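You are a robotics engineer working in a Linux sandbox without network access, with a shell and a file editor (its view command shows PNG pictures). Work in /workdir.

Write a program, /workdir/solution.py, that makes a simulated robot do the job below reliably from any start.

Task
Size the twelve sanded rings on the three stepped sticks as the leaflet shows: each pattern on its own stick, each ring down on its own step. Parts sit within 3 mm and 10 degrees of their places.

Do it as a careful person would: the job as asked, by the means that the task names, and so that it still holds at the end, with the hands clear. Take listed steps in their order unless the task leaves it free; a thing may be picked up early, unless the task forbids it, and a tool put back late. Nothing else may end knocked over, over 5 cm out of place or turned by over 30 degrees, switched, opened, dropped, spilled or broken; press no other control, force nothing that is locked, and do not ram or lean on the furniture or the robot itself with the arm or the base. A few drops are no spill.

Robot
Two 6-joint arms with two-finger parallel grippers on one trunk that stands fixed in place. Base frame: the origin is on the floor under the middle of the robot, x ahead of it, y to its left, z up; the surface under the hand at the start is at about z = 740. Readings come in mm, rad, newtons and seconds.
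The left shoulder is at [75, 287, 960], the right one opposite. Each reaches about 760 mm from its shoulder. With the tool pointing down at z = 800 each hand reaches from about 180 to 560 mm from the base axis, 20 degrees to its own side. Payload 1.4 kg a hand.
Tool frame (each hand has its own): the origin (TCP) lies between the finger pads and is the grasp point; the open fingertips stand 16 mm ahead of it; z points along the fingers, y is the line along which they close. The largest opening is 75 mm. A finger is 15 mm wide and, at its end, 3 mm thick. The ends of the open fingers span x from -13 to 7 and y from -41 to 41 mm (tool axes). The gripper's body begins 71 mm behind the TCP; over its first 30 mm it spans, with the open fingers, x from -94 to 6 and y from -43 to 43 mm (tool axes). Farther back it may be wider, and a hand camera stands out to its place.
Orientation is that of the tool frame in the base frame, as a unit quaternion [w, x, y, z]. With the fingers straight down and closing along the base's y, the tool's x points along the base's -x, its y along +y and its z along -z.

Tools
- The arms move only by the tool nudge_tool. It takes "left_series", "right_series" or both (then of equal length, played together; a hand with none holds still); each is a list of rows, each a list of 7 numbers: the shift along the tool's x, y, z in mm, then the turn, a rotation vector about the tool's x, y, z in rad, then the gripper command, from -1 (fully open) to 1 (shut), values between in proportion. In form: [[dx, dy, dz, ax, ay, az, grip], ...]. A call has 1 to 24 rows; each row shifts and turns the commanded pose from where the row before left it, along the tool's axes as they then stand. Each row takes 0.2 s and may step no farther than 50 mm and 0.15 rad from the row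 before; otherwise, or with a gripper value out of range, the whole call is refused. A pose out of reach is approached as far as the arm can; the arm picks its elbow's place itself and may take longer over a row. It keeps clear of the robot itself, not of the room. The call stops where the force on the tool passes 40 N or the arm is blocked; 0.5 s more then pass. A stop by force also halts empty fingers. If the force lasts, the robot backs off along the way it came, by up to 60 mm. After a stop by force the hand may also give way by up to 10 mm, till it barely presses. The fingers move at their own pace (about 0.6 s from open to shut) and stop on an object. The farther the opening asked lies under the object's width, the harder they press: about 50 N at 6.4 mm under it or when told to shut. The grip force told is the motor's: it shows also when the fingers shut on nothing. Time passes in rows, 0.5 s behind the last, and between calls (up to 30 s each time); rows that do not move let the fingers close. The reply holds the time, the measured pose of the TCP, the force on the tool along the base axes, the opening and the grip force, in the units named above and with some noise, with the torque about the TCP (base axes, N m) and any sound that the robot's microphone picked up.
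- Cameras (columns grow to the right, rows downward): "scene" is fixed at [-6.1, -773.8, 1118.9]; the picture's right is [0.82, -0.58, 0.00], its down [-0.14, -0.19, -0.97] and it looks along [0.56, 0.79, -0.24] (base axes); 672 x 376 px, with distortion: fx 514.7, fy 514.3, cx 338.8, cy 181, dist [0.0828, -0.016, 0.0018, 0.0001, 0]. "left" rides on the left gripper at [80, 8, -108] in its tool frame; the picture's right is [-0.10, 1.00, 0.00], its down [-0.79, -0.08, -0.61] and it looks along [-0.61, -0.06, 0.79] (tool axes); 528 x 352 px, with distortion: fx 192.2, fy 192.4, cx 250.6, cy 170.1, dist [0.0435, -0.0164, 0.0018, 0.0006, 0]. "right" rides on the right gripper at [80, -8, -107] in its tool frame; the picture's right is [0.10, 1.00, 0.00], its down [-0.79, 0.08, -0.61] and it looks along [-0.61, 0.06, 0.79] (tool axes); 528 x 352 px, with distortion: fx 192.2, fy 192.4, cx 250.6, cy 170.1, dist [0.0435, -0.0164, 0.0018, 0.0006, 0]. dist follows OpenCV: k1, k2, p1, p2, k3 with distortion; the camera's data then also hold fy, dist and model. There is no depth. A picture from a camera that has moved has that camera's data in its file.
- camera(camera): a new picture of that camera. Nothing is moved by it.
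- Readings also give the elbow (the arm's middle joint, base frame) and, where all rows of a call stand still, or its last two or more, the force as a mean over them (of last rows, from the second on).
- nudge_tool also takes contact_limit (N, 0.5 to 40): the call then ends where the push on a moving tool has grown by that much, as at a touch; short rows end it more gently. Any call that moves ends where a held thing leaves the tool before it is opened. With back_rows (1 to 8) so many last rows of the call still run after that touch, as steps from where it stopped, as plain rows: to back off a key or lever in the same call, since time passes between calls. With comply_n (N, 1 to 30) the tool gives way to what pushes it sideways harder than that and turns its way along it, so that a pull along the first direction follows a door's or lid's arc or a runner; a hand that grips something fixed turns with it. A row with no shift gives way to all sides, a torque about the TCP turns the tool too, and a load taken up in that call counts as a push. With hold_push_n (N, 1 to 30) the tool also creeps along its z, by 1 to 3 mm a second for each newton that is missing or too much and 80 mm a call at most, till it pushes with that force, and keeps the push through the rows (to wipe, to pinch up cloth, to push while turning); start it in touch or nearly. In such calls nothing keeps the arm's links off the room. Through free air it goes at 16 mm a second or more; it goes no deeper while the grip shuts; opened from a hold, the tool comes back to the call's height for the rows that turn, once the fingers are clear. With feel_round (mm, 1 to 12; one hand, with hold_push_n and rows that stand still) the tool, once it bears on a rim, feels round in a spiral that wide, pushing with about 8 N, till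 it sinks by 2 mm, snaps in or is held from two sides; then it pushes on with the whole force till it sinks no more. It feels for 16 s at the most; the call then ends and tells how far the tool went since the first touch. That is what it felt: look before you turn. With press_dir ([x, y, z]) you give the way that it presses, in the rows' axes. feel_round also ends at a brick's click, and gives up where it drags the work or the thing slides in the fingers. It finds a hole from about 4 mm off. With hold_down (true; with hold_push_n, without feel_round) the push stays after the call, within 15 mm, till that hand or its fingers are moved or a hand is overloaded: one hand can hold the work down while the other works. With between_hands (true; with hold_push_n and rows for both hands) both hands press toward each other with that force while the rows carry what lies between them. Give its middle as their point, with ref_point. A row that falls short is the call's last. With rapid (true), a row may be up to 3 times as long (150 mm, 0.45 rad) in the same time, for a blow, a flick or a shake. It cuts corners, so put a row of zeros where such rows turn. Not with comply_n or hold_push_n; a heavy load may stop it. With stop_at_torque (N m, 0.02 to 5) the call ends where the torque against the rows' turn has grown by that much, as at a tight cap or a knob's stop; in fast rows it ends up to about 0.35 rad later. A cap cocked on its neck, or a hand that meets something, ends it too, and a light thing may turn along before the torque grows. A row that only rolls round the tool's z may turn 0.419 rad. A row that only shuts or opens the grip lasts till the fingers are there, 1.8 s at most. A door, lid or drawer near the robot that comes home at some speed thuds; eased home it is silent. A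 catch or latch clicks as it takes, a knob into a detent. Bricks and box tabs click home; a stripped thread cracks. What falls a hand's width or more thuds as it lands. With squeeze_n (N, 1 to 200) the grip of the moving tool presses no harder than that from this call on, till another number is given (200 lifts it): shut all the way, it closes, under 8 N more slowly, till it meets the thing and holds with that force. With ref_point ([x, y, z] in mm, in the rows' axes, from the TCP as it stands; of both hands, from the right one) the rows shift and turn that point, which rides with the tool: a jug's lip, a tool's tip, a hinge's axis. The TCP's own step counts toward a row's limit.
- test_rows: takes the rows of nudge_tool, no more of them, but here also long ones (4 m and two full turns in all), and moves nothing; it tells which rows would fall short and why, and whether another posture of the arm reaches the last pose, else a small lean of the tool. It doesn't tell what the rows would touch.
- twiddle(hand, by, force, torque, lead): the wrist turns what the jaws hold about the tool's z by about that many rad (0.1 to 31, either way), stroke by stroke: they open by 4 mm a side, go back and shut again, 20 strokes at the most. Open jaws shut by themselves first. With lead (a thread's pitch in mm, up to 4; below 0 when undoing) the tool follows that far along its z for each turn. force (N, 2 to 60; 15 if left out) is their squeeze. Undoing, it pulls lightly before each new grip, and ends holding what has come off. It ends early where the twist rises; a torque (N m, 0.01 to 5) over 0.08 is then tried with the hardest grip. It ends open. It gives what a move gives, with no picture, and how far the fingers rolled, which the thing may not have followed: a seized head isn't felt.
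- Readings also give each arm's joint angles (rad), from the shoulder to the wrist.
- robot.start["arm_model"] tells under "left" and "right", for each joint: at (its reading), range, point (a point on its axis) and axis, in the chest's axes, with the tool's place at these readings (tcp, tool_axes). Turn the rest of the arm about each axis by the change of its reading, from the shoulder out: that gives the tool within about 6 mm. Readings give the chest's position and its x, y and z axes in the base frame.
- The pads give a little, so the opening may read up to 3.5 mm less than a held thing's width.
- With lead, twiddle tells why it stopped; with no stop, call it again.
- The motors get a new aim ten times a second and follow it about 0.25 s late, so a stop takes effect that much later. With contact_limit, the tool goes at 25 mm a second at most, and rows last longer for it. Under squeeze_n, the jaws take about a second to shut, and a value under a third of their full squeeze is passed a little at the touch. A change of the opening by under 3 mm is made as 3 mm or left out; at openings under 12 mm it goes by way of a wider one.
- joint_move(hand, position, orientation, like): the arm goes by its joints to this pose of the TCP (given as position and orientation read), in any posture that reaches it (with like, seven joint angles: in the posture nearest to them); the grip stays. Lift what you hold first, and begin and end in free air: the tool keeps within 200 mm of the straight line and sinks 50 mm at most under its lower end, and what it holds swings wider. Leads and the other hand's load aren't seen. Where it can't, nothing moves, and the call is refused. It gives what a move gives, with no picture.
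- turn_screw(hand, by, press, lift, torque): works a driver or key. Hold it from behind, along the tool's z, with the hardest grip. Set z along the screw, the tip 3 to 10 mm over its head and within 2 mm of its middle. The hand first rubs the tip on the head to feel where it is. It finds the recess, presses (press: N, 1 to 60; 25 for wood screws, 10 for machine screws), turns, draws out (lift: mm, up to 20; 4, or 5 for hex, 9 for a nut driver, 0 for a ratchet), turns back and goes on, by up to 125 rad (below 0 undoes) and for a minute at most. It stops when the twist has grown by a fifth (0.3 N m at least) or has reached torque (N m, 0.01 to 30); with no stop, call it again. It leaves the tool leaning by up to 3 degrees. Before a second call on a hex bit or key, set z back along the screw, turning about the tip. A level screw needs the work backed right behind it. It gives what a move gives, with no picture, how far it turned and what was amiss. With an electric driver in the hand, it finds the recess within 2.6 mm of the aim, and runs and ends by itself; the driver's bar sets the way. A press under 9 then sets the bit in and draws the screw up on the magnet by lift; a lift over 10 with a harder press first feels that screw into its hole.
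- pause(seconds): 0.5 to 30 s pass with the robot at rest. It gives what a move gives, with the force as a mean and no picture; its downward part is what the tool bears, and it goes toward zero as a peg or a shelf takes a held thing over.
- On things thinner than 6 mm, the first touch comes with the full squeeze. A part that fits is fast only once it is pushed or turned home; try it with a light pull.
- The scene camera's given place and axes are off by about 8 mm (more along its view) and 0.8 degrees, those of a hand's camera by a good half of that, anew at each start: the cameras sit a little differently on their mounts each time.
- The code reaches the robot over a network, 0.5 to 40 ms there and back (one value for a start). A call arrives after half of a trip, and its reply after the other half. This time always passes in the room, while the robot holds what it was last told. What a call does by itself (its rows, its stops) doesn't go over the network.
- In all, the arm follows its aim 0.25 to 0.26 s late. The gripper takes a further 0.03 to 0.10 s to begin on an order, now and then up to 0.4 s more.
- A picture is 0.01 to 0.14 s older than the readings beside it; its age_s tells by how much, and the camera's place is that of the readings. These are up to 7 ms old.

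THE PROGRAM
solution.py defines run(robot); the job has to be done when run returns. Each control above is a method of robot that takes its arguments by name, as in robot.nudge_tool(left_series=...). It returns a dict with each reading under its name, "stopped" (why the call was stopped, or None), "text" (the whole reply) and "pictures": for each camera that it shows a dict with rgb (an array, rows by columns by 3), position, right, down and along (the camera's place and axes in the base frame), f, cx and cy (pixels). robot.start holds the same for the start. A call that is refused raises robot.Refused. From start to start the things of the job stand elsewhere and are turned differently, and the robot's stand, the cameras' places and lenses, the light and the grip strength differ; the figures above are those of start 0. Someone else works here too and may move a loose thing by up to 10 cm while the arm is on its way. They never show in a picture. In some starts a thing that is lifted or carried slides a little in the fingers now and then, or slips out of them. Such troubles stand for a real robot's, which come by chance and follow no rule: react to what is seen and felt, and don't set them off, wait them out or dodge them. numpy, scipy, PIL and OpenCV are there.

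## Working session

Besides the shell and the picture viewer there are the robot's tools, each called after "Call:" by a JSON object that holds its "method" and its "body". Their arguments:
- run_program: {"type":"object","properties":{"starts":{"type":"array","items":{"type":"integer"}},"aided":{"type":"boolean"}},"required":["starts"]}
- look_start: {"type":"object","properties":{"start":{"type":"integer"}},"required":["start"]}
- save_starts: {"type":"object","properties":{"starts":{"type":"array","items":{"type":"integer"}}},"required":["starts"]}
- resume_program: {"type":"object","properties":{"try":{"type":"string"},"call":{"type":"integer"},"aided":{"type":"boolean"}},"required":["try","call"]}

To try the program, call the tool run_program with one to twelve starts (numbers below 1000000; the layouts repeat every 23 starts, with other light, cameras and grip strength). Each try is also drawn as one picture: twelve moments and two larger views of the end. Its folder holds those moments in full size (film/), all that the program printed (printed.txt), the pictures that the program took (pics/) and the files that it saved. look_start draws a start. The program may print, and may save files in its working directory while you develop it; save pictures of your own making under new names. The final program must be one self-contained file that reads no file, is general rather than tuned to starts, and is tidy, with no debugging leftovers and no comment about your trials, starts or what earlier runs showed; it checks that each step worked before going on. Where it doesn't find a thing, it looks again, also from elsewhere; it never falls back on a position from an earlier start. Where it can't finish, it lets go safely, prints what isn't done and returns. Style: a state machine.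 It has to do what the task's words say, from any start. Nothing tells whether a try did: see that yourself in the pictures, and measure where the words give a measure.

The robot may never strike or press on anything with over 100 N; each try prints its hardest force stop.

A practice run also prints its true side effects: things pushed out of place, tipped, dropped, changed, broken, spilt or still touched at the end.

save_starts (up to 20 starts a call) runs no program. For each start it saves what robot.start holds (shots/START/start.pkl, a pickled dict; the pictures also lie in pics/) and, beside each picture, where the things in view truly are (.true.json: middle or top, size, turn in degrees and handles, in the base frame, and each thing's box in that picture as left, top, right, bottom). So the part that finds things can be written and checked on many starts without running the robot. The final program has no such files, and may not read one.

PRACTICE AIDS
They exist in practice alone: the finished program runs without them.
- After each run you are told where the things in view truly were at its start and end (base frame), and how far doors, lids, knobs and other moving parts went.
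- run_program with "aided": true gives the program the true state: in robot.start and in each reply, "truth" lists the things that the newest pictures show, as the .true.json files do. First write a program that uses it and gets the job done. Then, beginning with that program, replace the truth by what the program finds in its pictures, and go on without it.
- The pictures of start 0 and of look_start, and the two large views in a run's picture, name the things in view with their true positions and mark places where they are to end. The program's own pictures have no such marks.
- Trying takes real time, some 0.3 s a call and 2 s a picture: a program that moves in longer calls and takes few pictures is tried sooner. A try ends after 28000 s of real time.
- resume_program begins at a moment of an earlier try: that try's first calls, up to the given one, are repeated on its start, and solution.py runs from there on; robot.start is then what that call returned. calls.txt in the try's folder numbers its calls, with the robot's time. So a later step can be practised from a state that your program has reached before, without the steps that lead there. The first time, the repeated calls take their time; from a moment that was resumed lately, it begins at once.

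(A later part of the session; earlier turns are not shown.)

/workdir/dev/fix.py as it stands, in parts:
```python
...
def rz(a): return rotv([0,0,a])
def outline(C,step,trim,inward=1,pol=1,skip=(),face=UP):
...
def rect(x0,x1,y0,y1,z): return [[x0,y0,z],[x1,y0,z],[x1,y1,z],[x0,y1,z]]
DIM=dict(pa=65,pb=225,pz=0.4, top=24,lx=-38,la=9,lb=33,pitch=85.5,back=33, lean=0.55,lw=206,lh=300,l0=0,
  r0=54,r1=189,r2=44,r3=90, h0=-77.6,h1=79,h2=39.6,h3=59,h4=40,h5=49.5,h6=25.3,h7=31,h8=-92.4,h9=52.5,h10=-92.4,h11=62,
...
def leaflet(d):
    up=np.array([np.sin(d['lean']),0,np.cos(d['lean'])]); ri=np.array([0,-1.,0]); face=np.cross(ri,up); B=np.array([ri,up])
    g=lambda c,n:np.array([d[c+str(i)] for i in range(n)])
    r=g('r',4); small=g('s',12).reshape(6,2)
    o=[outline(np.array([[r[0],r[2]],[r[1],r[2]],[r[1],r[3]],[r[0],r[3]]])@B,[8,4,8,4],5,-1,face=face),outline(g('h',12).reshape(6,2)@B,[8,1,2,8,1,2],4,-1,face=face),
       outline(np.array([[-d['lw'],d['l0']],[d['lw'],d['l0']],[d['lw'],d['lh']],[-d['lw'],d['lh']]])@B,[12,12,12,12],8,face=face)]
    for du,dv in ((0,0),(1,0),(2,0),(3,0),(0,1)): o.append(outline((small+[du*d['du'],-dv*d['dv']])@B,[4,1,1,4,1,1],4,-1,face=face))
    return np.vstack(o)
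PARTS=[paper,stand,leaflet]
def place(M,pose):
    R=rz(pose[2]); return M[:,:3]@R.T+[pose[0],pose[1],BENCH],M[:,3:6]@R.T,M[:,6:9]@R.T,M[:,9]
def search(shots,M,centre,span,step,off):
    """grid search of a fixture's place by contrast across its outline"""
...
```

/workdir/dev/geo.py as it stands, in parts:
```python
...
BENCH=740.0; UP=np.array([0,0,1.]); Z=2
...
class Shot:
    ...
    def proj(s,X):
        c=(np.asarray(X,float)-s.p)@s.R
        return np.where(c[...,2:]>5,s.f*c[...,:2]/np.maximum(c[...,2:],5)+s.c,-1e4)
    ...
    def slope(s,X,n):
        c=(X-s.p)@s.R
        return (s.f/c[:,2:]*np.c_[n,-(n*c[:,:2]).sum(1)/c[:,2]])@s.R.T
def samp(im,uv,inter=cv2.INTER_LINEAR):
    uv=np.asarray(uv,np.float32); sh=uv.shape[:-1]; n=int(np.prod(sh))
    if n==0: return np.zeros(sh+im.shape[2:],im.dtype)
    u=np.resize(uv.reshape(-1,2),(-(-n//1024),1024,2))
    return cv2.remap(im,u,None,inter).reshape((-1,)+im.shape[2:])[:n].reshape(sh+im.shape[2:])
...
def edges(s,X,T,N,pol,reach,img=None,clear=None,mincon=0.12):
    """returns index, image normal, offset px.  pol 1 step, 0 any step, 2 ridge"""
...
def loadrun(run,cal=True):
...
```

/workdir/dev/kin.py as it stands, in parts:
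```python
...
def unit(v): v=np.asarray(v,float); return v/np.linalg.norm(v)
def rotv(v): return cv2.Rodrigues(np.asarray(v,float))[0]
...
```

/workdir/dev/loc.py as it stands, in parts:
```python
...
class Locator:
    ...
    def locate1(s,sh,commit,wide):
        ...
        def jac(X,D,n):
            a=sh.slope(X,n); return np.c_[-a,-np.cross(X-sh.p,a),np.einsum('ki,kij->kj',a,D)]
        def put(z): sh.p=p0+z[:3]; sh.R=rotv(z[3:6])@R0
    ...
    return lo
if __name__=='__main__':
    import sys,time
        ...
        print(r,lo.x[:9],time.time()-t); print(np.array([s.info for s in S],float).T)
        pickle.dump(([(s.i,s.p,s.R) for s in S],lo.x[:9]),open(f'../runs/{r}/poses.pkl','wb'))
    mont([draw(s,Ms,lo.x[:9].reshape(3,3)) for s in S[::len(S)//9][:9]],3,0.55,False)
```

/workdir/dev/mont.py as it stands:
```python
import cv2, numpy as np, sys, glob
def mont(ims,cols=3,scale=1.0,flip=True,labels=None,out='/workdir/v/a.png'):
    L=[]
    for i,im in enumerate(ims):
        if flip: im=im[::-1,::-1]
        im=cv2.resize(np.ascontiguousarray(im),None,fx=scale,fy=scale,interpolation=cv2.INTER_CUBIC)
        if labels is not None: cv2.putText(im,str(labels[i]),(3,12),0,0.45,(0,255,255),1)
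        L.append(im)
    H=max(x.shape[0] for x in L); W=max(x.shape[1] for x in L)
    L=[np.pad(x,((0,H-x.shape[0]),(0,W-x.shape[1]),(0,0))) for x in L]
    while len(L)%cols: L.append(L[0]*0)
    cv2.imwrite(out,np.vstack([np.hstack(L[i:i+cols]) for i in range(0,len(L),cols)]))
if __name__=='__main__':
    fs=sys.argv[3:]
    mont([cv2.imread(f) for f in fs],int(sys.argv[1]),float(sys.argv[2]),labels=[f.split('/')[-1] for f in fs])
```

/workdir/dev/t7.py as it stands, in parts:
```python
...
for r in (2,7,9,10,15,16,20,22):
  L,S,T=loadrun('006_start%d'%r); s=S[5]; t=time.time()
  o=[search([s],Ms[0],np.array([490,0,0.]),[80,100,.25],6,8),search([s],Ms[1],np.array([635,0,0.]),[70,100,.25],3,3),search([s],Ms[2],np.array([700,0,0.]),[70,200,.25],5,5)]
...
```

```bash
cd /workdir/dev; cat > ba.py <<'E'
from loc import *
import sys,os,json,fix
RUNS=['006_start%d'%i for i in (2,7,9,10,15,16,20,22)]+['005_start%d'%i for i in (0,1,3,21)]
D=dict(fix.DIM); D.update(rr=1.0,hp=9.6,hb=11.5,ht=10.6)
if os.path.exists('dims.json'): D.update(json.load(open('dims.json')))
keys=list(D)
def ringpts(T,d):
    a=np.arange(16)*np.pi/8; n=np.c_[np.cos(a),np.sin(a),0*a]; out=[]
    for t in T.values():
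        h=d['hp'] if 'plain' in t['name'] else d['hb'] if 'bead' in t['name'] else d['ht']
        r={'largest':25,'large':23,'medium':21,'small':19}[t['name'].split()[0]]/2-d['rr']
        out.append(np.c_[np.r_[t['centre'][:2],h]+r*n,np.cross(UP,n),n,[2]*16])
    return np.vstack(out)
def allpts(T,d,fx,ro):
    P=[place(f(d),fx[3*k:3*k+3]) for k,f in enumerate(fix.PARTS)]+[place(ringpts(T,d),[0,0,0])]
    P[3][0][:,:2]+=np.repeat(ro,16,0)
    return [np.concatenate(a) for a in zip(*P)]+[np.concatenate([[k]*len(p[0]) for k,p in enumerate(P)])]
def load(r):
    L,S,T=loadrun(r)
    for s in S: s.qs=s.qs[-8:]
    if os.path.exists(f'../runs/{r}/ba.pkl'):
        P,fx,ro=pickle.load(open(f'../runs/{r}/ba.pkl','rb')); P={p[0]:p[1:] for p in P}; S=[s for s in S if s.i in P]
        for s in S: s.p,s.R,s.C,s.fit=P[s.i]
        return dict(r=r,S=S,T=T,fx=fx,ro=ro,L=L)
    P,fx=pickle.load(open(f'../runs/{r}/poses.pkl','rb')); P={i:(p,R) for i,p,R in P}; S=[s for s in S if s.i in P]
    for s in S: s.p,s.R=P[s.i]
    X=ringpts(T,D)[:,:3]+[0,0,BENCH]; best=(-9,); use=sorted(S,key=lambda s:-samp(s.clear,s.proj(X),0).sum())[:6]
    rid=[np.tanh((cv2.GaussianBlur(lg,(0,0),1.2)-cv2.GaussianBlur(lg,(0,0),4))/0.15)*s.clear for s in use for lg in [np.log(s.gray.astype(np.float32)+15)]]
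    g=np.stack(np.meshgrid(np.arange(-50,30,1.5),np.arange(-50,50,1.5),[0]),-1).reshape(-1,1,3); c=np.array([480,0,0])
    for a in np.arange(-.08,.08,0.006):
        Y=(X[::2]-c)@rz(a).T+c+g; sc=sum(samp(im,s.proj(Y)).sum(1) for s,im in zip(use,rid)); k=sc.argmax()
        if sc[k]>best[0]: best=(sc[k],a,g[k,0])
    print(r,best); _,a,g=best
    for s in S: s.p=rz(-a)@(s.p-c-g)+c; s.R=rz(-a)@s.R
    fx=fx.reshape(3,3).copy(); fx[:,:2]=((fx*[1,1,0]-c-g)@rz(-a).T+c)[:,:2]; fx[:,2]-=a
    return dict(r=r,S=S,T=T,fx=fx.ravel(),ro=np.zeros((len(T),2)),L=L)
if __name__=='__main__':
  R=[load(r) for r in RUNS]; nk=len(keys)
  for R_ in R:
    for s in R_['S']: s.rgb=None
  for reach in eval(sys.argv[1]):
    Hg=np.diag([1/0.05**2 if k=='lean' else 1/0.01**2 if k=='pz' else 1/3.**2 for k in keys]); gg=np.zeros(nk); back=[]; res=[[],[],[],[]]
    for u in R:
        X,T,N,pol,part=allpts(u['T'],D,u['fx'],u['ro']); nr=u['ro'].size; m=9+nr+2
        dX=np.zeros((len(X),3,nk+m))
        for j,k in enumerate(keys): dX[:,:,j]=(allpts(u['T'],{**D,k:D[k]+1e-3},u['fx'],u['ro'])[0]-X)/1e-3
        for j in range(9): dX[:,:,nk+j]=(allpts(u['T'],D,u['fx']+1e-4*np.eye(9)[j],u['ro'])[0]-X)/1e-4
        for j in range(nr): dX[:,:,nk+9+j]=allpts(u['T'],D,u['fx'],u['ro']+np.eye(nr)[j].reshape(-1,2))[0]-X
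        H=np.zeros((nk+m,nk+m)); g=np.zeros(nk+m); H[nk:,nk:]=np.diag([1e-3]*9+[1/0.3**2]*nr+[1,1]); g[nk+9:-2]=-u['ro'].ravel()/0.3**2; bb=[]
        for s in u['S']:
            i,n,d=edges(s,X,T,N,pol,reach); a=s.slope(X[i],n); A=np.c_[-a,-np.cross(X[i]-s.p,a)]; B=np.einsum('ki,kij->kj',a,dX[i]); B[:,-1-(s.hand=='left')]=((s.proj(X[i])-s.c)*n).sum(1)/100
            P=np.diag([1/20.**2]*3+[1/.05**2]*3); dz=np.zeros(6)
            for _ in range(3):
                r=d-A@dz; w=1/(1+(r/(reach/4))**2)**2/0.5**2; Hp=P+A.T@(A*w[:,None]); dz=np.linalg.solve(Hp,A.T@(w*d))
            s.C=np.linalg.inv(Hp); s.fit=((np.abs(r)<1).sum(),(samp(s.clear,s.proj(X),0)>0).sum())
            if s.fit[0]<0.35*s.fit[1] and reach<6: w=w*0
            W=A.T@(B*w[:,None]); H+=B.T@(B*w[:,None])-W.T@s.C@W; g+=B.T@(w*d)-W.T@dz; bb.append((dz,s.C@W))
            for k in range(4): res[k]+=list(r[part[i]==k])
        H[-2:,-2:]+=np.eye(2)*(0 if len(sys.argv)>2 else 1e12)
        Ci=np.linalg.inv(H[nk:,nk:]); Hg+=H[:nk,:nk]-H[:nk,nk:]@Ci@H[nk:,:nk]; gg+=g[:nk]-H[:nk,nk:]@Ci@g[nk:]; back.append((Ci@g[nk:],Ci@H[nk:,:nk],bb))
    dd=np.linalg.solve(Hg,gg)
    for k,x in zip(keys,dd): D[k]+=x
    for u,(a,b,bb) in zip(R,back):
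        e=a-b@dd; u['fx']=u['fx']+e[:9]; u['ro']=u['ro']+e[9:-2].reshape(-1,2); u['f']=e[-2:]
        for s,(dz,W) in zip(u['S'],bb): z=dz-W@np.r_[dd,e]; s.p=s.p+z[:3]; s.R=rotv(z[3:])@s.R
    print(reach,[(len(r),round(np.median(np.abs(r)),2)) for r in res])
  print({k:round(float(v),2) for k,v in D.items()})
  for u in R:
    fx=u['fx'].reshape(3,3); print(u['r'],u['fx'],rz(-fx[0,2])@(fx[1]-fx[0]),u['f'],u['ro'].std().round(2),sum(s.fit[0]<0.35*s.fit[1] for s in u['S']))
    if len(sys.argv)<3: pickle.dump(([(s.i,s.p,s.R,s.C,s.fit) for s in u['S']],u['fx'],u['ro']),open(f"../runs/{u['r']}/ba.pkl",'wb'))
  if len(sys.argv)<3: json.dump(D,open('dims.json','w'))
E
time python3 ba.py '(8,8,8,6,6,6,5,5,4,4,4,4)'
```

```text
006_start2 (np.float32(70.00946), np.float64(-0.03199999999999996), array([-21.5, -14. ,   0. ]))
006_start7 (np.float32(58.75995), np.float64(-0.007999999999999938), array([ -3.5, -18.5,   0. ]))
006_start9 (np.float32(85.682205), np.float64(-0.0019999999999999324), array([-24.5,  -0.5,   0. ]))
006_start10 (np.float32(94.653015), np.float64(-0.01999999999999995), array([-11.,   1.,   0.]))
006_start15 (np.float32(63.868416), np.float64(-0.0019999999999999324), array([-14. ,  -0.5,   0. ]))
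006_start16 (np.float32(75.83862), np.float64(-0.01999999999999995), array([ -0.5, -14. ,   0. ]))
006_start20 (np.float32(56.332794), np.float64(0.07000000000000013), array([ -3.5, -11. ,   0. ]))
006_start22 (np.float32(84.85421), np.float64(0.010000000000000078), array([-8., -5.,  0.]))
005_start0 (np.float32(67.66135), np.float64(-0.013999999999999943), array([-11. , -12.5,   0. ]))
005_start1 (np.float32(99.87361), np.float64(0.028000000000000094), array([-18.5,   5.5,   0. ]))
005_start3 (np.float32(75.34451), np.float64(0.0340000000000001), array([-2. , 14.5,  0. ]))
005_start21 (np.float32(93.89996), np.float64(-0.0019999999999999324), array([-12.5,  -6.5,   0. ]))
8 [(13773, np.float64(0.4)), (15439, np.float64(0.59)), (17770, np.float64(1.3)), (26642, np.float64(1.8))]
8 [(13782, np.float64(0.26)), (15721, np.float64(0.41)), (18181, np.float64(0.61)), (29081, np.float64(0.92))]
8 [(13779, np.float64(0.2)), (15743, np.float64(0.34)), (18554, np.float64(0.43)), (30492, np.float64(0.53))]
6 [(13755, np.float64(0.16)), (15724, np.float64(0.31)), (17795, np.float64(0.33)), (30579, np.float64(0.35))]
6 [(13755, np.float64(0.14)), (15726, np.float64(0.31)), (17973, np.float64(0.32)), (31036, np.float64(0.29))]
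6 [(13760, np.float64(0.14)), (15726, np.float64(0.31)), (18212, np.float64(0.31)), (31428, np.float64(0.27))]
5 [(13740, np.float64(0.14)), (15716, np.float64(0.3)), (17770, np.float64(0.28)), (31429, np.float64(0.26))]
5 [(13737, np.float64(0.13)), (15716, np.float64(0.3)), (17805, np.float64(0.26)), (31578, np.float64(0.25))]
4 [(13712, np.float64(0.13)), (15711, np.float64(0.3)), (17224, np.float64(0.24)), (31420, np.float64(0.24))]
4 [(13711, np.float64(0.13)), (15709, np.float64(0.3)), (17230, np.float64(0.24)), (31403, np.float64(0.24))]
4 [(13711, np.float64(0.13)), (15710, np.float64(0.3)), (17229, np.float64(0.24)), (31406, np.float64(0.24))]
4 [(13711, np.float64(0.13)), (15714, np.float64(0.3)), (17235, np.float64(0.24)), (31424, np.float64(0.24))]
{'pa': 67.74, 'pb': 230.25, 'pz': 0.4, 'top': 26.11, 'lx': -37.67, 'la': 8.58, 'lb': 32.35, 'pitch': 85.02, 'back': 33.0, 'lean': 0.52, 'lw': 210.52, 'lh': 306.34, 'l0': 3.19, 'r0': 57.54, 'r1': 194.69, 'r2': 46.47, 'r3': 92.53, 'h0': -78.51, 'h1': 80.29, 'h2': 43.77, 'h3': 62.18, 'h4': 43.23, 'h5': 50.09, 'h6': 28.63, 'h7': 33.87, 'h8': -93.43, 'h9': 51.9, 'h10': -94.2, 'h11': 62.83, 's0': -184.88, 's1': 210.25, 's2': -105.35, 's3': 198.64, 's4': -106.58, 's5': 191.86, 's6': -114.58, 's7': 179.93, 's8': -196.28, 's9': 191.89, 's10': -197.4, 's11': 202.16, 'du': 103.6, 'dv': 130.89, 'rr': 0.59, 'hp': 9.4, 'hb': 12.45, 'ht': 10.85}
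006_start2 [485.06 -60.41  -0.   622.87 -60.77  -0.   692.2  -77.86   0.01] [137.81  -0.17  -0.  ] [ 0. -0.] 0.73 0
006_start7 [480.16  40.86  -0.02 617.98  38.04  -0.02 682.9   59.19  -0.11] [137.84  -0.1    0.  ] [0. 0.] 0.94 0
006_start9 [484.81  40.1    0.   622.64  40.28   0.   715.78  47.87  -0.01] [137.83  -0.06   0.  ] [0. 0.] 0.75 0
006_start10 [484.83  -9.26   0.   622.56  -9.48   0.   702.9   66.81  -0.06] [137.73  -0.26  -0.  ] [ 0. -0.] 0.84 0
006_start15 [484.76 -59.35   0.   622.54 -59.22   0.   685.13 -58.89   0.02] [137.77  -0.17  -0.  ] [ 0. -0.] 0.68 0
006_start16 [485.19 -60.32   0.   622.99 -60.48   0.   678.02  39.38   0.19] [137.79  -0.18   0.  ] [ 0. -0.] 0.71 0
006_start20 [ 461.57  -56.32   -0.08  598.91  -68.06   -0.08  680.93 -124.27   -0.08] [137.84  -0.14   0.  ] [ 0. -0.] 0.49 0
006_start22 [534.75  39.92   0.   672.43  39.95   0.   742.48 -37.05  -0.12] [137.68   0.02   0.  ] [ 0. -0.] 0.82 0
005_start0 [ 484.86   -9.71    0.    622.76   -9.4     0.    695.04 -120.98   -0.04] [137.9   -0.04   0.  ] [0. 0.] 0.86 0
005_start1 [534.68  89.92   0.   672.66  90.03   0.   751.14  68.73   0.11] [137.98   0.06   0.  ] [0. 0.] 0.7 1
005_start3 [484.67  -9.58  -0.   622.6  -10.1   -0.   681.89  65.48  -0.02] [137.93  -0.18  -0.  ] [0. 0.] 0.64 1
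005_start21 [485.45  90.02   0.   623.29  90.02   0.   688.46 155.78   0.08] [137.84  -0.04  -0.  ] [0. 0.] 0.83 0/workdir/dev/ba.py:27: RuntimeWarning: overflow encountered in scalar negative
  X=ringpts(T,D)[:,:3]+[0,0,BENCH]; best=(-9,); use=sorted(S,key=lambda s:-samp(s.clear,s.proj(X),0).sum())[:6]

real	1m27.612s
user	1m50.159s
sys	0m5.030s
```

```bash
cd /workdir/dev; cat > t8.py <<'E'
from ba import *
for r,tgt in (('006_start7',[485,40,0]),('006_start20',[485,-60,0])):
    P,fx,ro=pickle.load(open(f'../runs/{r}/ba.pkl','rb')); fx=fx.reshape(3,3); c=fx[0]*[1,1,0]; Rz=rz(-fx[0,2])
    P=[(i,Rz@(p-c)+tgt,Rz@R,C,f) for i,p,R,C,f in P]; a=fx[:,2]-fx[0,2]; fx=(fx*[1,1,0]-c)@Rz.T+tgt; fx[:,2]=a
    pickle.dump((P,fx.ravel(),ro*0),open(f'../runs/{r}/ba.pkl','wb'))
E
python3 t8.py; python3 ba.py '(6,6,5,4,4)' | tail -14 | cut -c1-700; python3 ba.py '(4,)' f | tail -12 | cut -c80-
cat > t9.py <<'E'
from ba import *
from mont import mont
acc={}
def add(k,s,X,facing):
    uv=s.proj(X); ok=samp(s.clear,uv,0); d=np.linalg.norm(X-s.p,axis=-1); cs=np.clip(((s.p-X)@facing)/d,0,1)
    w=ok*(cs*(200/d)**2)**3; im=samp(s.rgb,uv,cv2.INTER_CUBIC).astype(np.float32)/s.white
    a=acc.setdefault(k,[0,0]); a[0]=a[0]+im*w[...,None]; a[1]=a[1]+w
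for r in RUNS:
    u=load(r); fx=u['fx'].reshape(3,3)
    for s in u['S']:
        if s.fit[0]<0.5*s.fit[1] or s.fit[0]<60: continue
        s.white=np.percentile(s.rgb[::8,::8].reshape(-1,3),97,axis=0)
        U,V=np.meshgrid(np.arange(-220,220,0.4),np.arange(320,-10,-0.4)); up=np.array([np.sin(D['lean']),0,np.cos(D['lean'])]); Rz=rz(fx[2,2])
        add('leaf',s,(U[...,None]*[0,-1,0]+V[...,None]*up)@Rz.T+[*fx[2,:2],BENCH],Rz@np.cross([0,-1,0],up))
        o=np.r_[fx[1,:2],BENCH]
        U,V=np.meshgrid(np.arange(150,-150,-0.25),np.arange(50,-70,-0.25)); add('top',s,np.stack([V,U,0*U+D['top']],-1)+o,UP)
        U,V=np.meshgrid(np.arange(150,-150,-0.25),np.arange(40,-10,-0.25)); add('front',s,np.stack([0*U-53,U,V],-1)+o,np.array([-1,0,0]))
        for y in (-85,0,85):
            c=o+[0,y,0]; f=unit((s.p-c)*[1,1,0]); ri=np.cross(UP,f)
            U,V=np.meshgrid(np.arange(-25,25,0.125),np.arange(140,20,-0.125))
            if s.p[2]<900: add('stick',s,c+U[...,None]*ri+V[...,None]*UP,f)
pickle.dump(acc,open('acc.pkl','wb'))
im={k:np.clip(a[0]/(a[1][...,None]+1e-9)*240,0,255).astype(np.uint8)[...,::-1].copy() for k,a in acc.items()}
for k in im: cv2.imwrite(f'../v/{k}.png',im[k])
E
python3 t9.py; python3 - <<'E'
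import cv2,numpy as np
r=lambda k:cv2.imread(f'/workdir/v/{k}.png')
g=lambda im:np.clip(255*(im/220.)**0.7,0,255).astype(np.uint8)
o=np.zeros((1520,1620,3),np.uint8); a=r('leaf'); o[:a.shape[0],:a.shape[1]]=a; o[830:1310,:1200]=g(r('top')); o[1315:1515,:1200]=g(r('front')); s=r('stick'); o[:960,1210:1610]=g(s)
for z in range(20,140,10): cv2.line(o,(1210,(140-z)*8),(1230,(140-z)*8),(0,0,255)); cv2.putText(o,str(z),(1232,(140-z)*8),0,0.4,(0,0,255))
cv2.imwrite('/workdir/v/a.png',o)
E
```

```text
4 [(13713, np.float64(0.13)), (15709, np.float64(0.3)), (17275, np.float64(0.24)), (33221, np.float64(0.23))]
{'pa': 67.75, 'pb': 230.28, 'pz': 0.4, 'top': 26.11, 'lx': -37.67, 'la': 8.58, 'lb': 32.35, 'pitch': 85.03, 'back': 33.0, 'lean': 0.52, 'lw': 210.54, 'lh': 306.35, 'l0': 3.22, 'r0': 57.55, 'r1': 194.7, 'r2': 46.49, 'r3': 92.55, 'h0': -78.5, 'h1': 80.31, 'h2': 43.78, 'h3': 62.2, 'h4': 43.23, 'h5': 50.1, 'h6': 28.63, 'h7': 33.88, 'h8': -93.44, 'h9': 51.91, 'h10': -94.21, 'h11': 62.84, 's0': -184.85, 's1': 210.24, 's2': -105.26, 's3': 198.64, 's4': -106.54, 's5': 191.88, 's6': -114.63, 's7': 179.96, 's8': -196.36, 's9': 191.91, 's10': -197.47, 's11': 202.13, 'du': 103.71, 'dv': 130.71, 'rr': 0.59, 'hp': 9.4, 'hb': 12.44, 'ht': 10.85}
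006_start2 [485.07 -60.42  -0.   622.89 -60.78  -0.   692.21 -77.85   0.01] [137.82  -0.18   0.  ] [ 0. -0.] 0.73 0
006_start7 [484.89  40.17   0.   622.74  40.08   0.   687.2   62.46  -0.09] [137.85  -0.12   0.  ] [0. 0.] 0.66 0
006_start9 [484.81  40.11   0.   622.65  40.28   0.   715.8   47.87  -0.01] [137.84  -0.06   0.  ] [0. 0.] 0.75 0
006_start10 [484.83  -9.26   0.   622.57  -9.48   0.   702.93  66.81  -0.06] [137.74  -0.27  -0.  ] [ 0. -0.] 0.84 0
006_start15 [484.77 -59.35   0.   622.55 -59.21   0.   685.15 -58.88   0.02] [137.79  -0.17  -0.  ] [ 0. -0.] 0.68 0
006_start16 [485.2  -60.32   0.   623.   -60.47   0.   678.04  39.4    0.19] [137.8   -0.18   0.  ] [ 0. -0.] 0.71 0
006_start20 [ 484.87  -59.73    0.    622.7   -59.65    0.    709.27 -108.63    0.01] [137.83  -0.15  -0.  ] [ 0. -0.] 0.87 0
006_start22 [534.76  39.93   0.   672.44  39.96   0.   742.5  -37.05  -0.12] [137.69   0.02   0.  ] [ 0. -0.] 0.82 0
005_start0 [ 484.86   -9.7     0.    622.77   -9.39    0.    695.05 -120.98   -0.04] [137.91  -0.04   0.  ] [0. 0.] 0.86 0
005_start1 [534.68  89.92   0.   672.67  90.03   0.   751.02  69.01   0.11] [137.99   0.05   0.  ] [0. 0.] 0.71 1
005_start3 [484.67  -9.58  -0.   622.62 -10.09  -0.   681.91  65.49  -0.02] [137.95  -0.17  -0.  ] [0. 0.] 0.64 1
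005_start21 [485.45  90.     0.   623.3   90.01   0.   688.48 155.77   0.08] [137.85  -0.03  -0.  ] [0. 0.] 0.83 0
7.81  -0.15   0.  ] [ 0.15 -0.09] 0.73 0
7.87  -0.11   0.  ] [0.16 0.07] 0.66 0
7.87  -0.04   0.  ] [0.23 0.08] 0.75 0
37.73  -0.24  -0.  ] [ 0.07 -0.06] 0.85 0
37.78  -0.13  -0.  ] [ 0.19 -0.07] 0.68 0
37.8   -0.17   0.  ] [ 0.11 -0.  ] 0.71 0
 0.01] [137.85  -0.12  -0.  ] [ 0.28 -0.  ] 0.86 0
37.68   0.03   0.  ] [ 0.09 -0.06] 0.83 0
0.04] [137.9   -0.04   0.  ] [0.17 0.07] 0.86 0
7.98   0.05   0.  ] [0.08 0.07] 0.7 1
7.94  -0.2   -0.  ] [0.2  0.11] 0.64 1
37.85  -0.03  -0.  ] [0.1  0.04] 0.83 0
```

View /workdir/v/a.png

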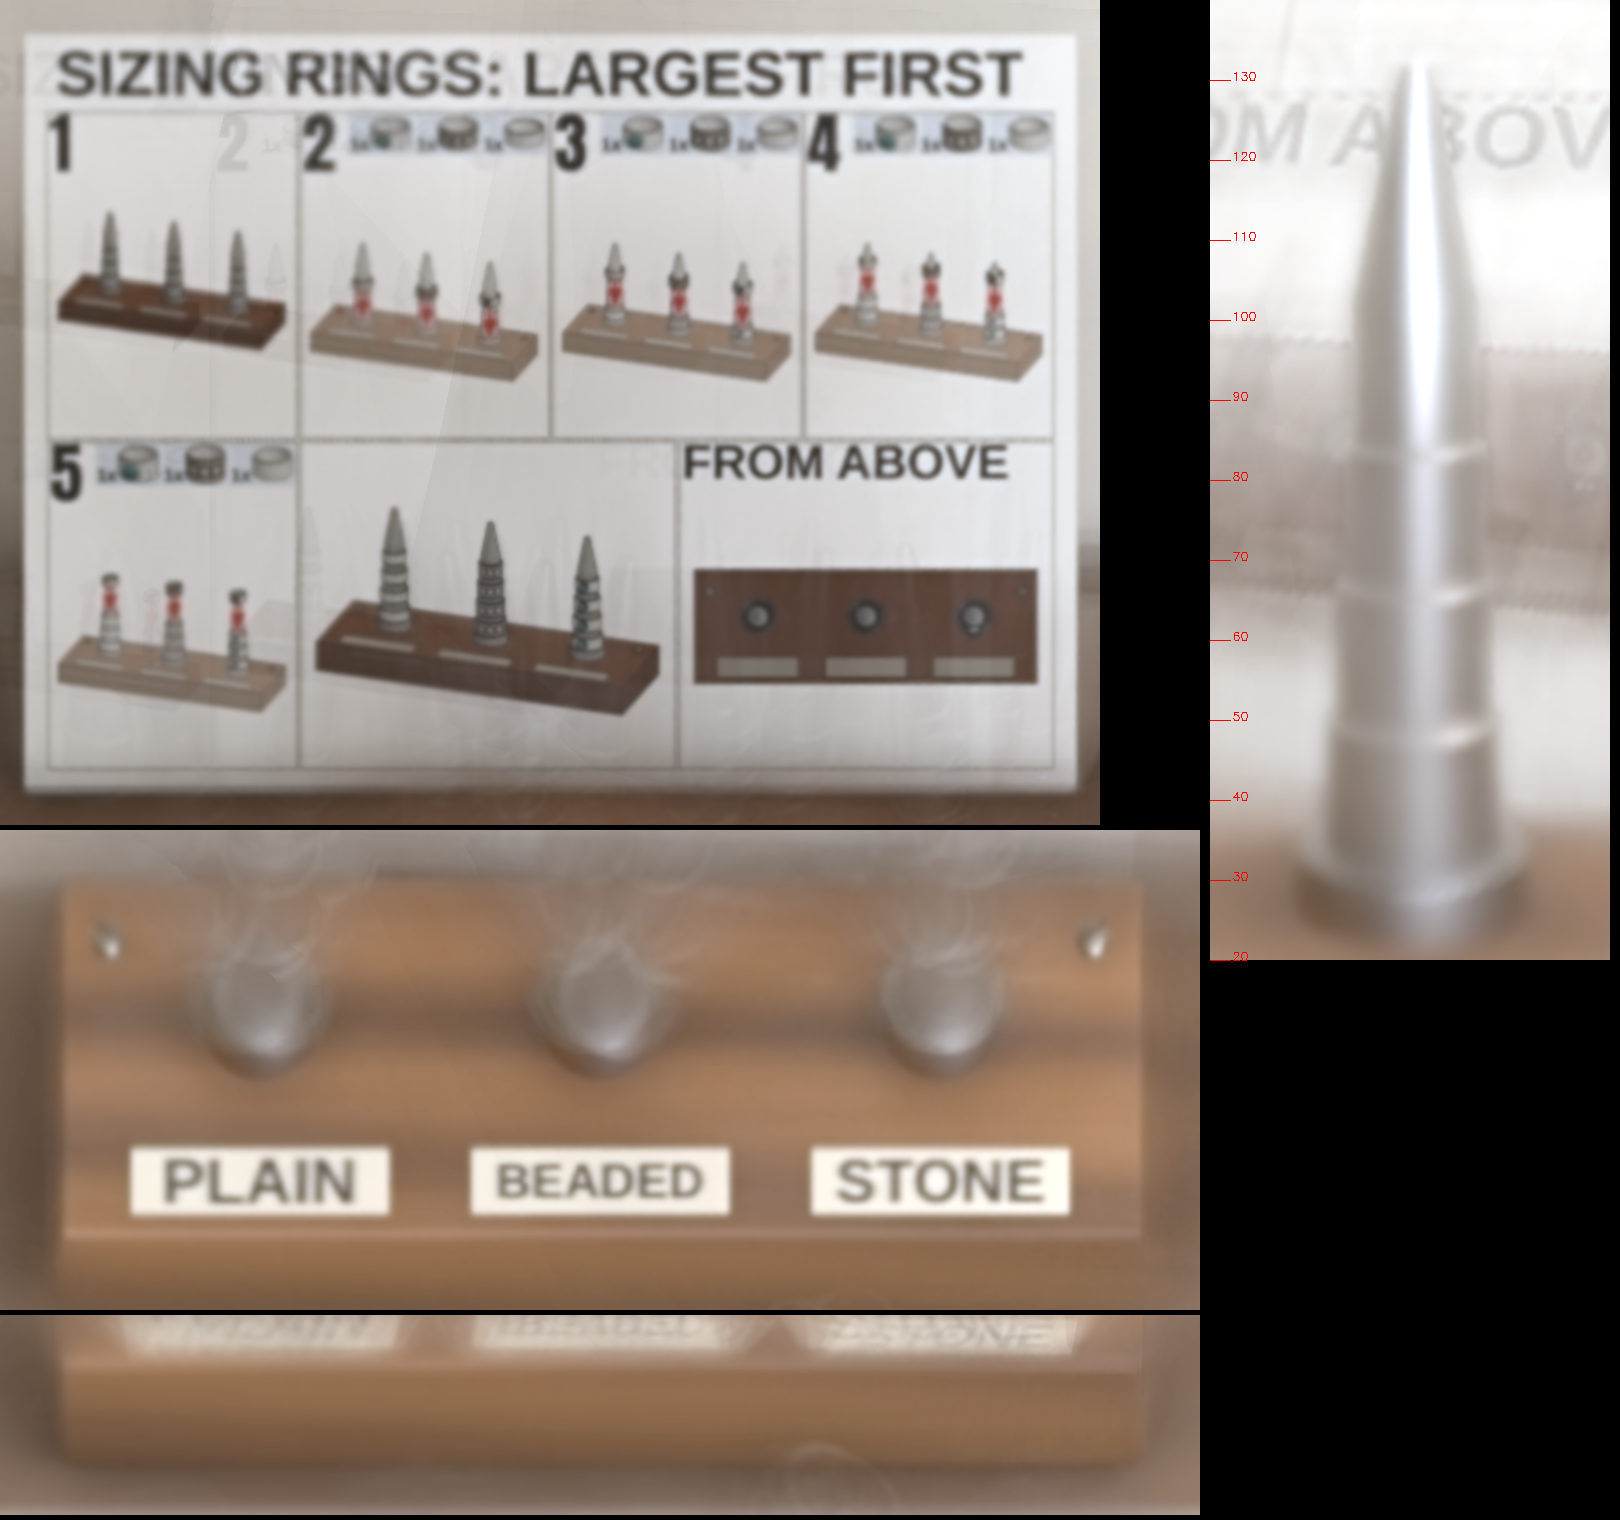

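```bash
cd /workdir/dev; python3 - <<'E'
import json,numpy as np,pickle
D=json.load(open('dims.json'))
f=lambda P:(np.array(P)*[0.4,-0.4]+[-220,320]).ravel()
for i,x in enumerate(f([(335,306),(538,335),(538,352),(515,381),(310,352),(310,335)])): D['s%d'%i]=x
for i,x in enumerate(f([(354,600),(660,644),(660,669),(624,715),(316,671),(316,646)])): D['h%d'%i]=x
D.update(du=100.8,dv=132.4,d1=12.4,lx=-40); D.pop('back')
json.dump(D,open('dims.json','w'))
s=open('fix.py').read()
s=s.replace("for du,dv in ((0,0),(1,0),(2,0),(3,0),(0,1)): o.append(outline((small+[du*d['du'],-dv*d['dv']])@B","for du,dv in ((-1,d['d1']),(0,0),(1,0),(2,0),(-1,-d['dv'])): o.append(outline((small+[du*d['du'],dv])@B").replace("back=33,","d1=12.4,")
open('fix.py','w').write(s)
from ba import *
Ms=[f(D) for f in PARTS]
for r in RUNS:
    u=load(r); P,fx,ro=pickle.load(open(f'../runs/{r}/ba.pkl','rb')); fx[3]+=2.33
    o=search(u['S'][::len(u['S'])//9],Ms[2],np.array([710,0,0.]),[60,200,.24],5,4); print(r,o,fx[6:])
    if np.abs(o[1][:2]-fx[6:8]).max()>8: fx[6:]=o[1]
    pickle.dump((P,fx,ro),open(f'../runs/{r}/ba.pkl','wb'))
E
python3 ba.py '(8,6,6,5,4,4)' | tail -14 | cut -c1-800
cat > t9.py <<'E'
from ba import *
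from mont import mont
acc={}
for r in RUNS:
    u=load(r); fx=u['fx'].reshape(3,3); o=np.r_[fx[1,:2],BENCH]
    for s in u['S']:
        if s.fit[0]<0.5*s.fit[1] or s.fit[0]<60: continue
        s.white=np.percentile(s.rgb[::8,::8].reshape(-1,3),97,axis=0)
        for y in (-85,0,85):
            c=o+[0,y,0]; f=unit((s.p-c)*[1,1,0]); ri=np.cross(UP,f); az=np.degrees(np.arctan2(f[1],-f[0]))
            U,V=np.meshgrid(np.arange(-20,20,0.125),np.arange(140,20,-0.125)); X=c+U[...,None]*ri+V[...,None]*UP
            uv=s.proj(X); d=np.linalg.norm(X-s.p,axis=-1); w=samp(s.clear,uv,0)*(200/d)**3*(s.p[2]<960)
            a=acc.setdefault(int(np.digitize(az,[-35,-15,15,35])),[0,0]); a[0]=a[0]+samp(s.rgb,uv,cv2.INTER_CUBIC)/s.white*w[...,None]; a[1]=a[1]+w
ims=[np.clip(a[0]/(a[1][...,None]+1e-9)*240,0,255).astype(np.uint8)[...,::-1].copy() for k,a in sorted(acc.items())]
for im in ims:
    for z,r in ((26,14.5),(32,14.5),(41,10.5),(59,9.5),(77,8.5),(95,7.5),(104,7.5),(134,1.5)):
        for sg in (-1,1): cv2.circle(im,(int(160+sg*r*8),(140-z)*8),2,(0,0,255),-1)
mont(ims,5,1,False)
E
python3 t9.py
```

```text
006_start2 (np.float32(0.30199426), array([690., -75.,   0.])) [692.21 -77.85   0.01]
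006_start7 (np.float32(0.32156736), array([685.  ,  60.  ,  -0.08])) [687.2   62.46  -0.09]
006_start9 (np.float32(0.31936577), array([715.,  45.,   0.])) [715.8   47.87  -0.01]
006_start10 (np.float32(0.3247295), array([705.  ,  65.  ,  -0.04])) [702.93  66.81  -0.06]
006_start15 (np.float32(0.3064093), array([685.  , -60.  ,   0.04])) [685.15 -58.88   0.02]
006_start16 (np.float32(0.34159976), array([680. ,  40. ,   0.2])) [678.04  39.4    0.19]
006_start20 (np.float32(0.3099405), array([ 710., -110.,    0.])) [ 709.27 -108.63    0.01]
006_start22 (np.float32(0.25731775), array([745.  , -35.  ,  -0.12])) [742.5  -37.05  -0.12]
005_start0 (np.float32(0.33201438), array([ 695.  , -120.  ,   -0.04])) [ 695.05 -120.98   -0.04]
005_start1 (np.float32(0.25027895), array([750.  , 105.  ,   0.12])) [751.02  69.01   0.11]
005_start3 (np.float32(0.27132574), array([685.,  65.,   0.])) [681.91  65.49  -0.02]
005_start21 (np.float32(0.30914435), array([690.  , 155.  ,   0.08])) [688.48 155.77   0.08]
4 [(13719, np.float64(0.13)), (15712, np.float64(0.3)), (24114, np.float64(0.2)), (33214, np.float64(0.23))]
{'pa': 67.76, 'pb': 230.29, 'pz': 0.4, 'top': 26.13, 'lx': -40.0, 'la': 8.58, 'lb': 32.34, 'pitch': 85.03, 'd1': 12.51, 'lean': 0.52, 'lw': 210.51, 'lh': 306.42, 'l0': 3.25, 'r0': 57.51, 'r1': 194.73, 'r2': 46.49, 'r3': 92.56, 'h0': -78.57, 'h1': 80.4, 'h2': 42.86, 'h3': 62.43, 'h4': 44.22, 'h5': 51.3, 'h6': 28.67, 'h7': 33.88, 'h8': -93.24, 'h9': 51.92, 'h10': -94.46, 'h11': 62.6, 's0': -86.53, 's1': 198.69, 's2': -4.99, 's3': 186.62, 's4': -5.12, 's5': 179.23, 's6': -14.08, 's7': 167.34, 's8': -95.69, 's9': 179.37, 's10': -96.32, 's11': 186.53, 'du': 100.91, 'dv': 132.3, 'rr': 0.59, 'hp': 9.41, 'hb': 12.45, 'ht': 10.86}
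006_start2 [485.07 -60.41  -0.   625.23 -60.79  -0.   692.19 -77.87   0.01] [140.16  -0.19  -0.  ] [ 0. -0.] 0.74 0
006_start7 [484.9   40.17   0.   625.08  40.07   0.   687.16  62.45  -0.09] [140.18  -0.13   0.  ] [0. 0.] 0.67 0
006_start9 [484.83  40.14   0.   624.97  40.29   0.   715.74  47.92  -0.01] [140.15  -0.1    0.  ] [0. 0.] 0.76 0
006_start10 [484.84  -9.26   0.   624.91  -9.48   0.   702.96  66.81  -0.06] [140.07  -0.27  -0.  ] [ 0. -0.] 0.83 0
006_start15 [484.77 -59.33   0.   624.89 -59.2    0.   685.12 -58.88   0.02] [140.11  -0.18  -0.  ] [ 0. -0.] 0.68 0
006_start16 [485.21 -60.31   0.   625.34 -60.47   0.   678.02  39.4    0.19] [140.13  -0.19   0.  ] [ 0. -0.] 0.71 0
006_start20 [ 484.88  -59.71    0.    625.03  -59.65    0.    709.21 -108.64    0.01] [140.15  -0.17  -0.  ] [ 0. -0.] 0.88 0
006_start22 [534.77  39.98   0.   674.8   39.96  -0.   742.49 -37.05  -0.12] [140.02  -0.02  -0.  ] [ 0. -0.] 0.82 0
005_start0 [ 484.87   -9.69    0.    625.11   -9.39    0.    694.97 -120.98   -0.04] [140.24  -0.06   0.  ] [0. 0.] 0.87 0
005_start1 [534.69  89.95   0.   674.96  89.98   0.   747.7  103.01   0.11] [140.27  -0.03   0.  ] [0. 0.] 0.71 2
005_start3 [484.68  -9.58  -0.   624.93 -10.1   -0.   681.85  65.51  -0.02] [140.25  -0.18  -0.  ] [0. 0.] 0.64 1
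005_start21 [485.46  90.01   0.   625.63  89.99   0.   688.43 155.75   0.08] [140.18  -0.05  -0.  ] [0. 0.] 0.83 0
```

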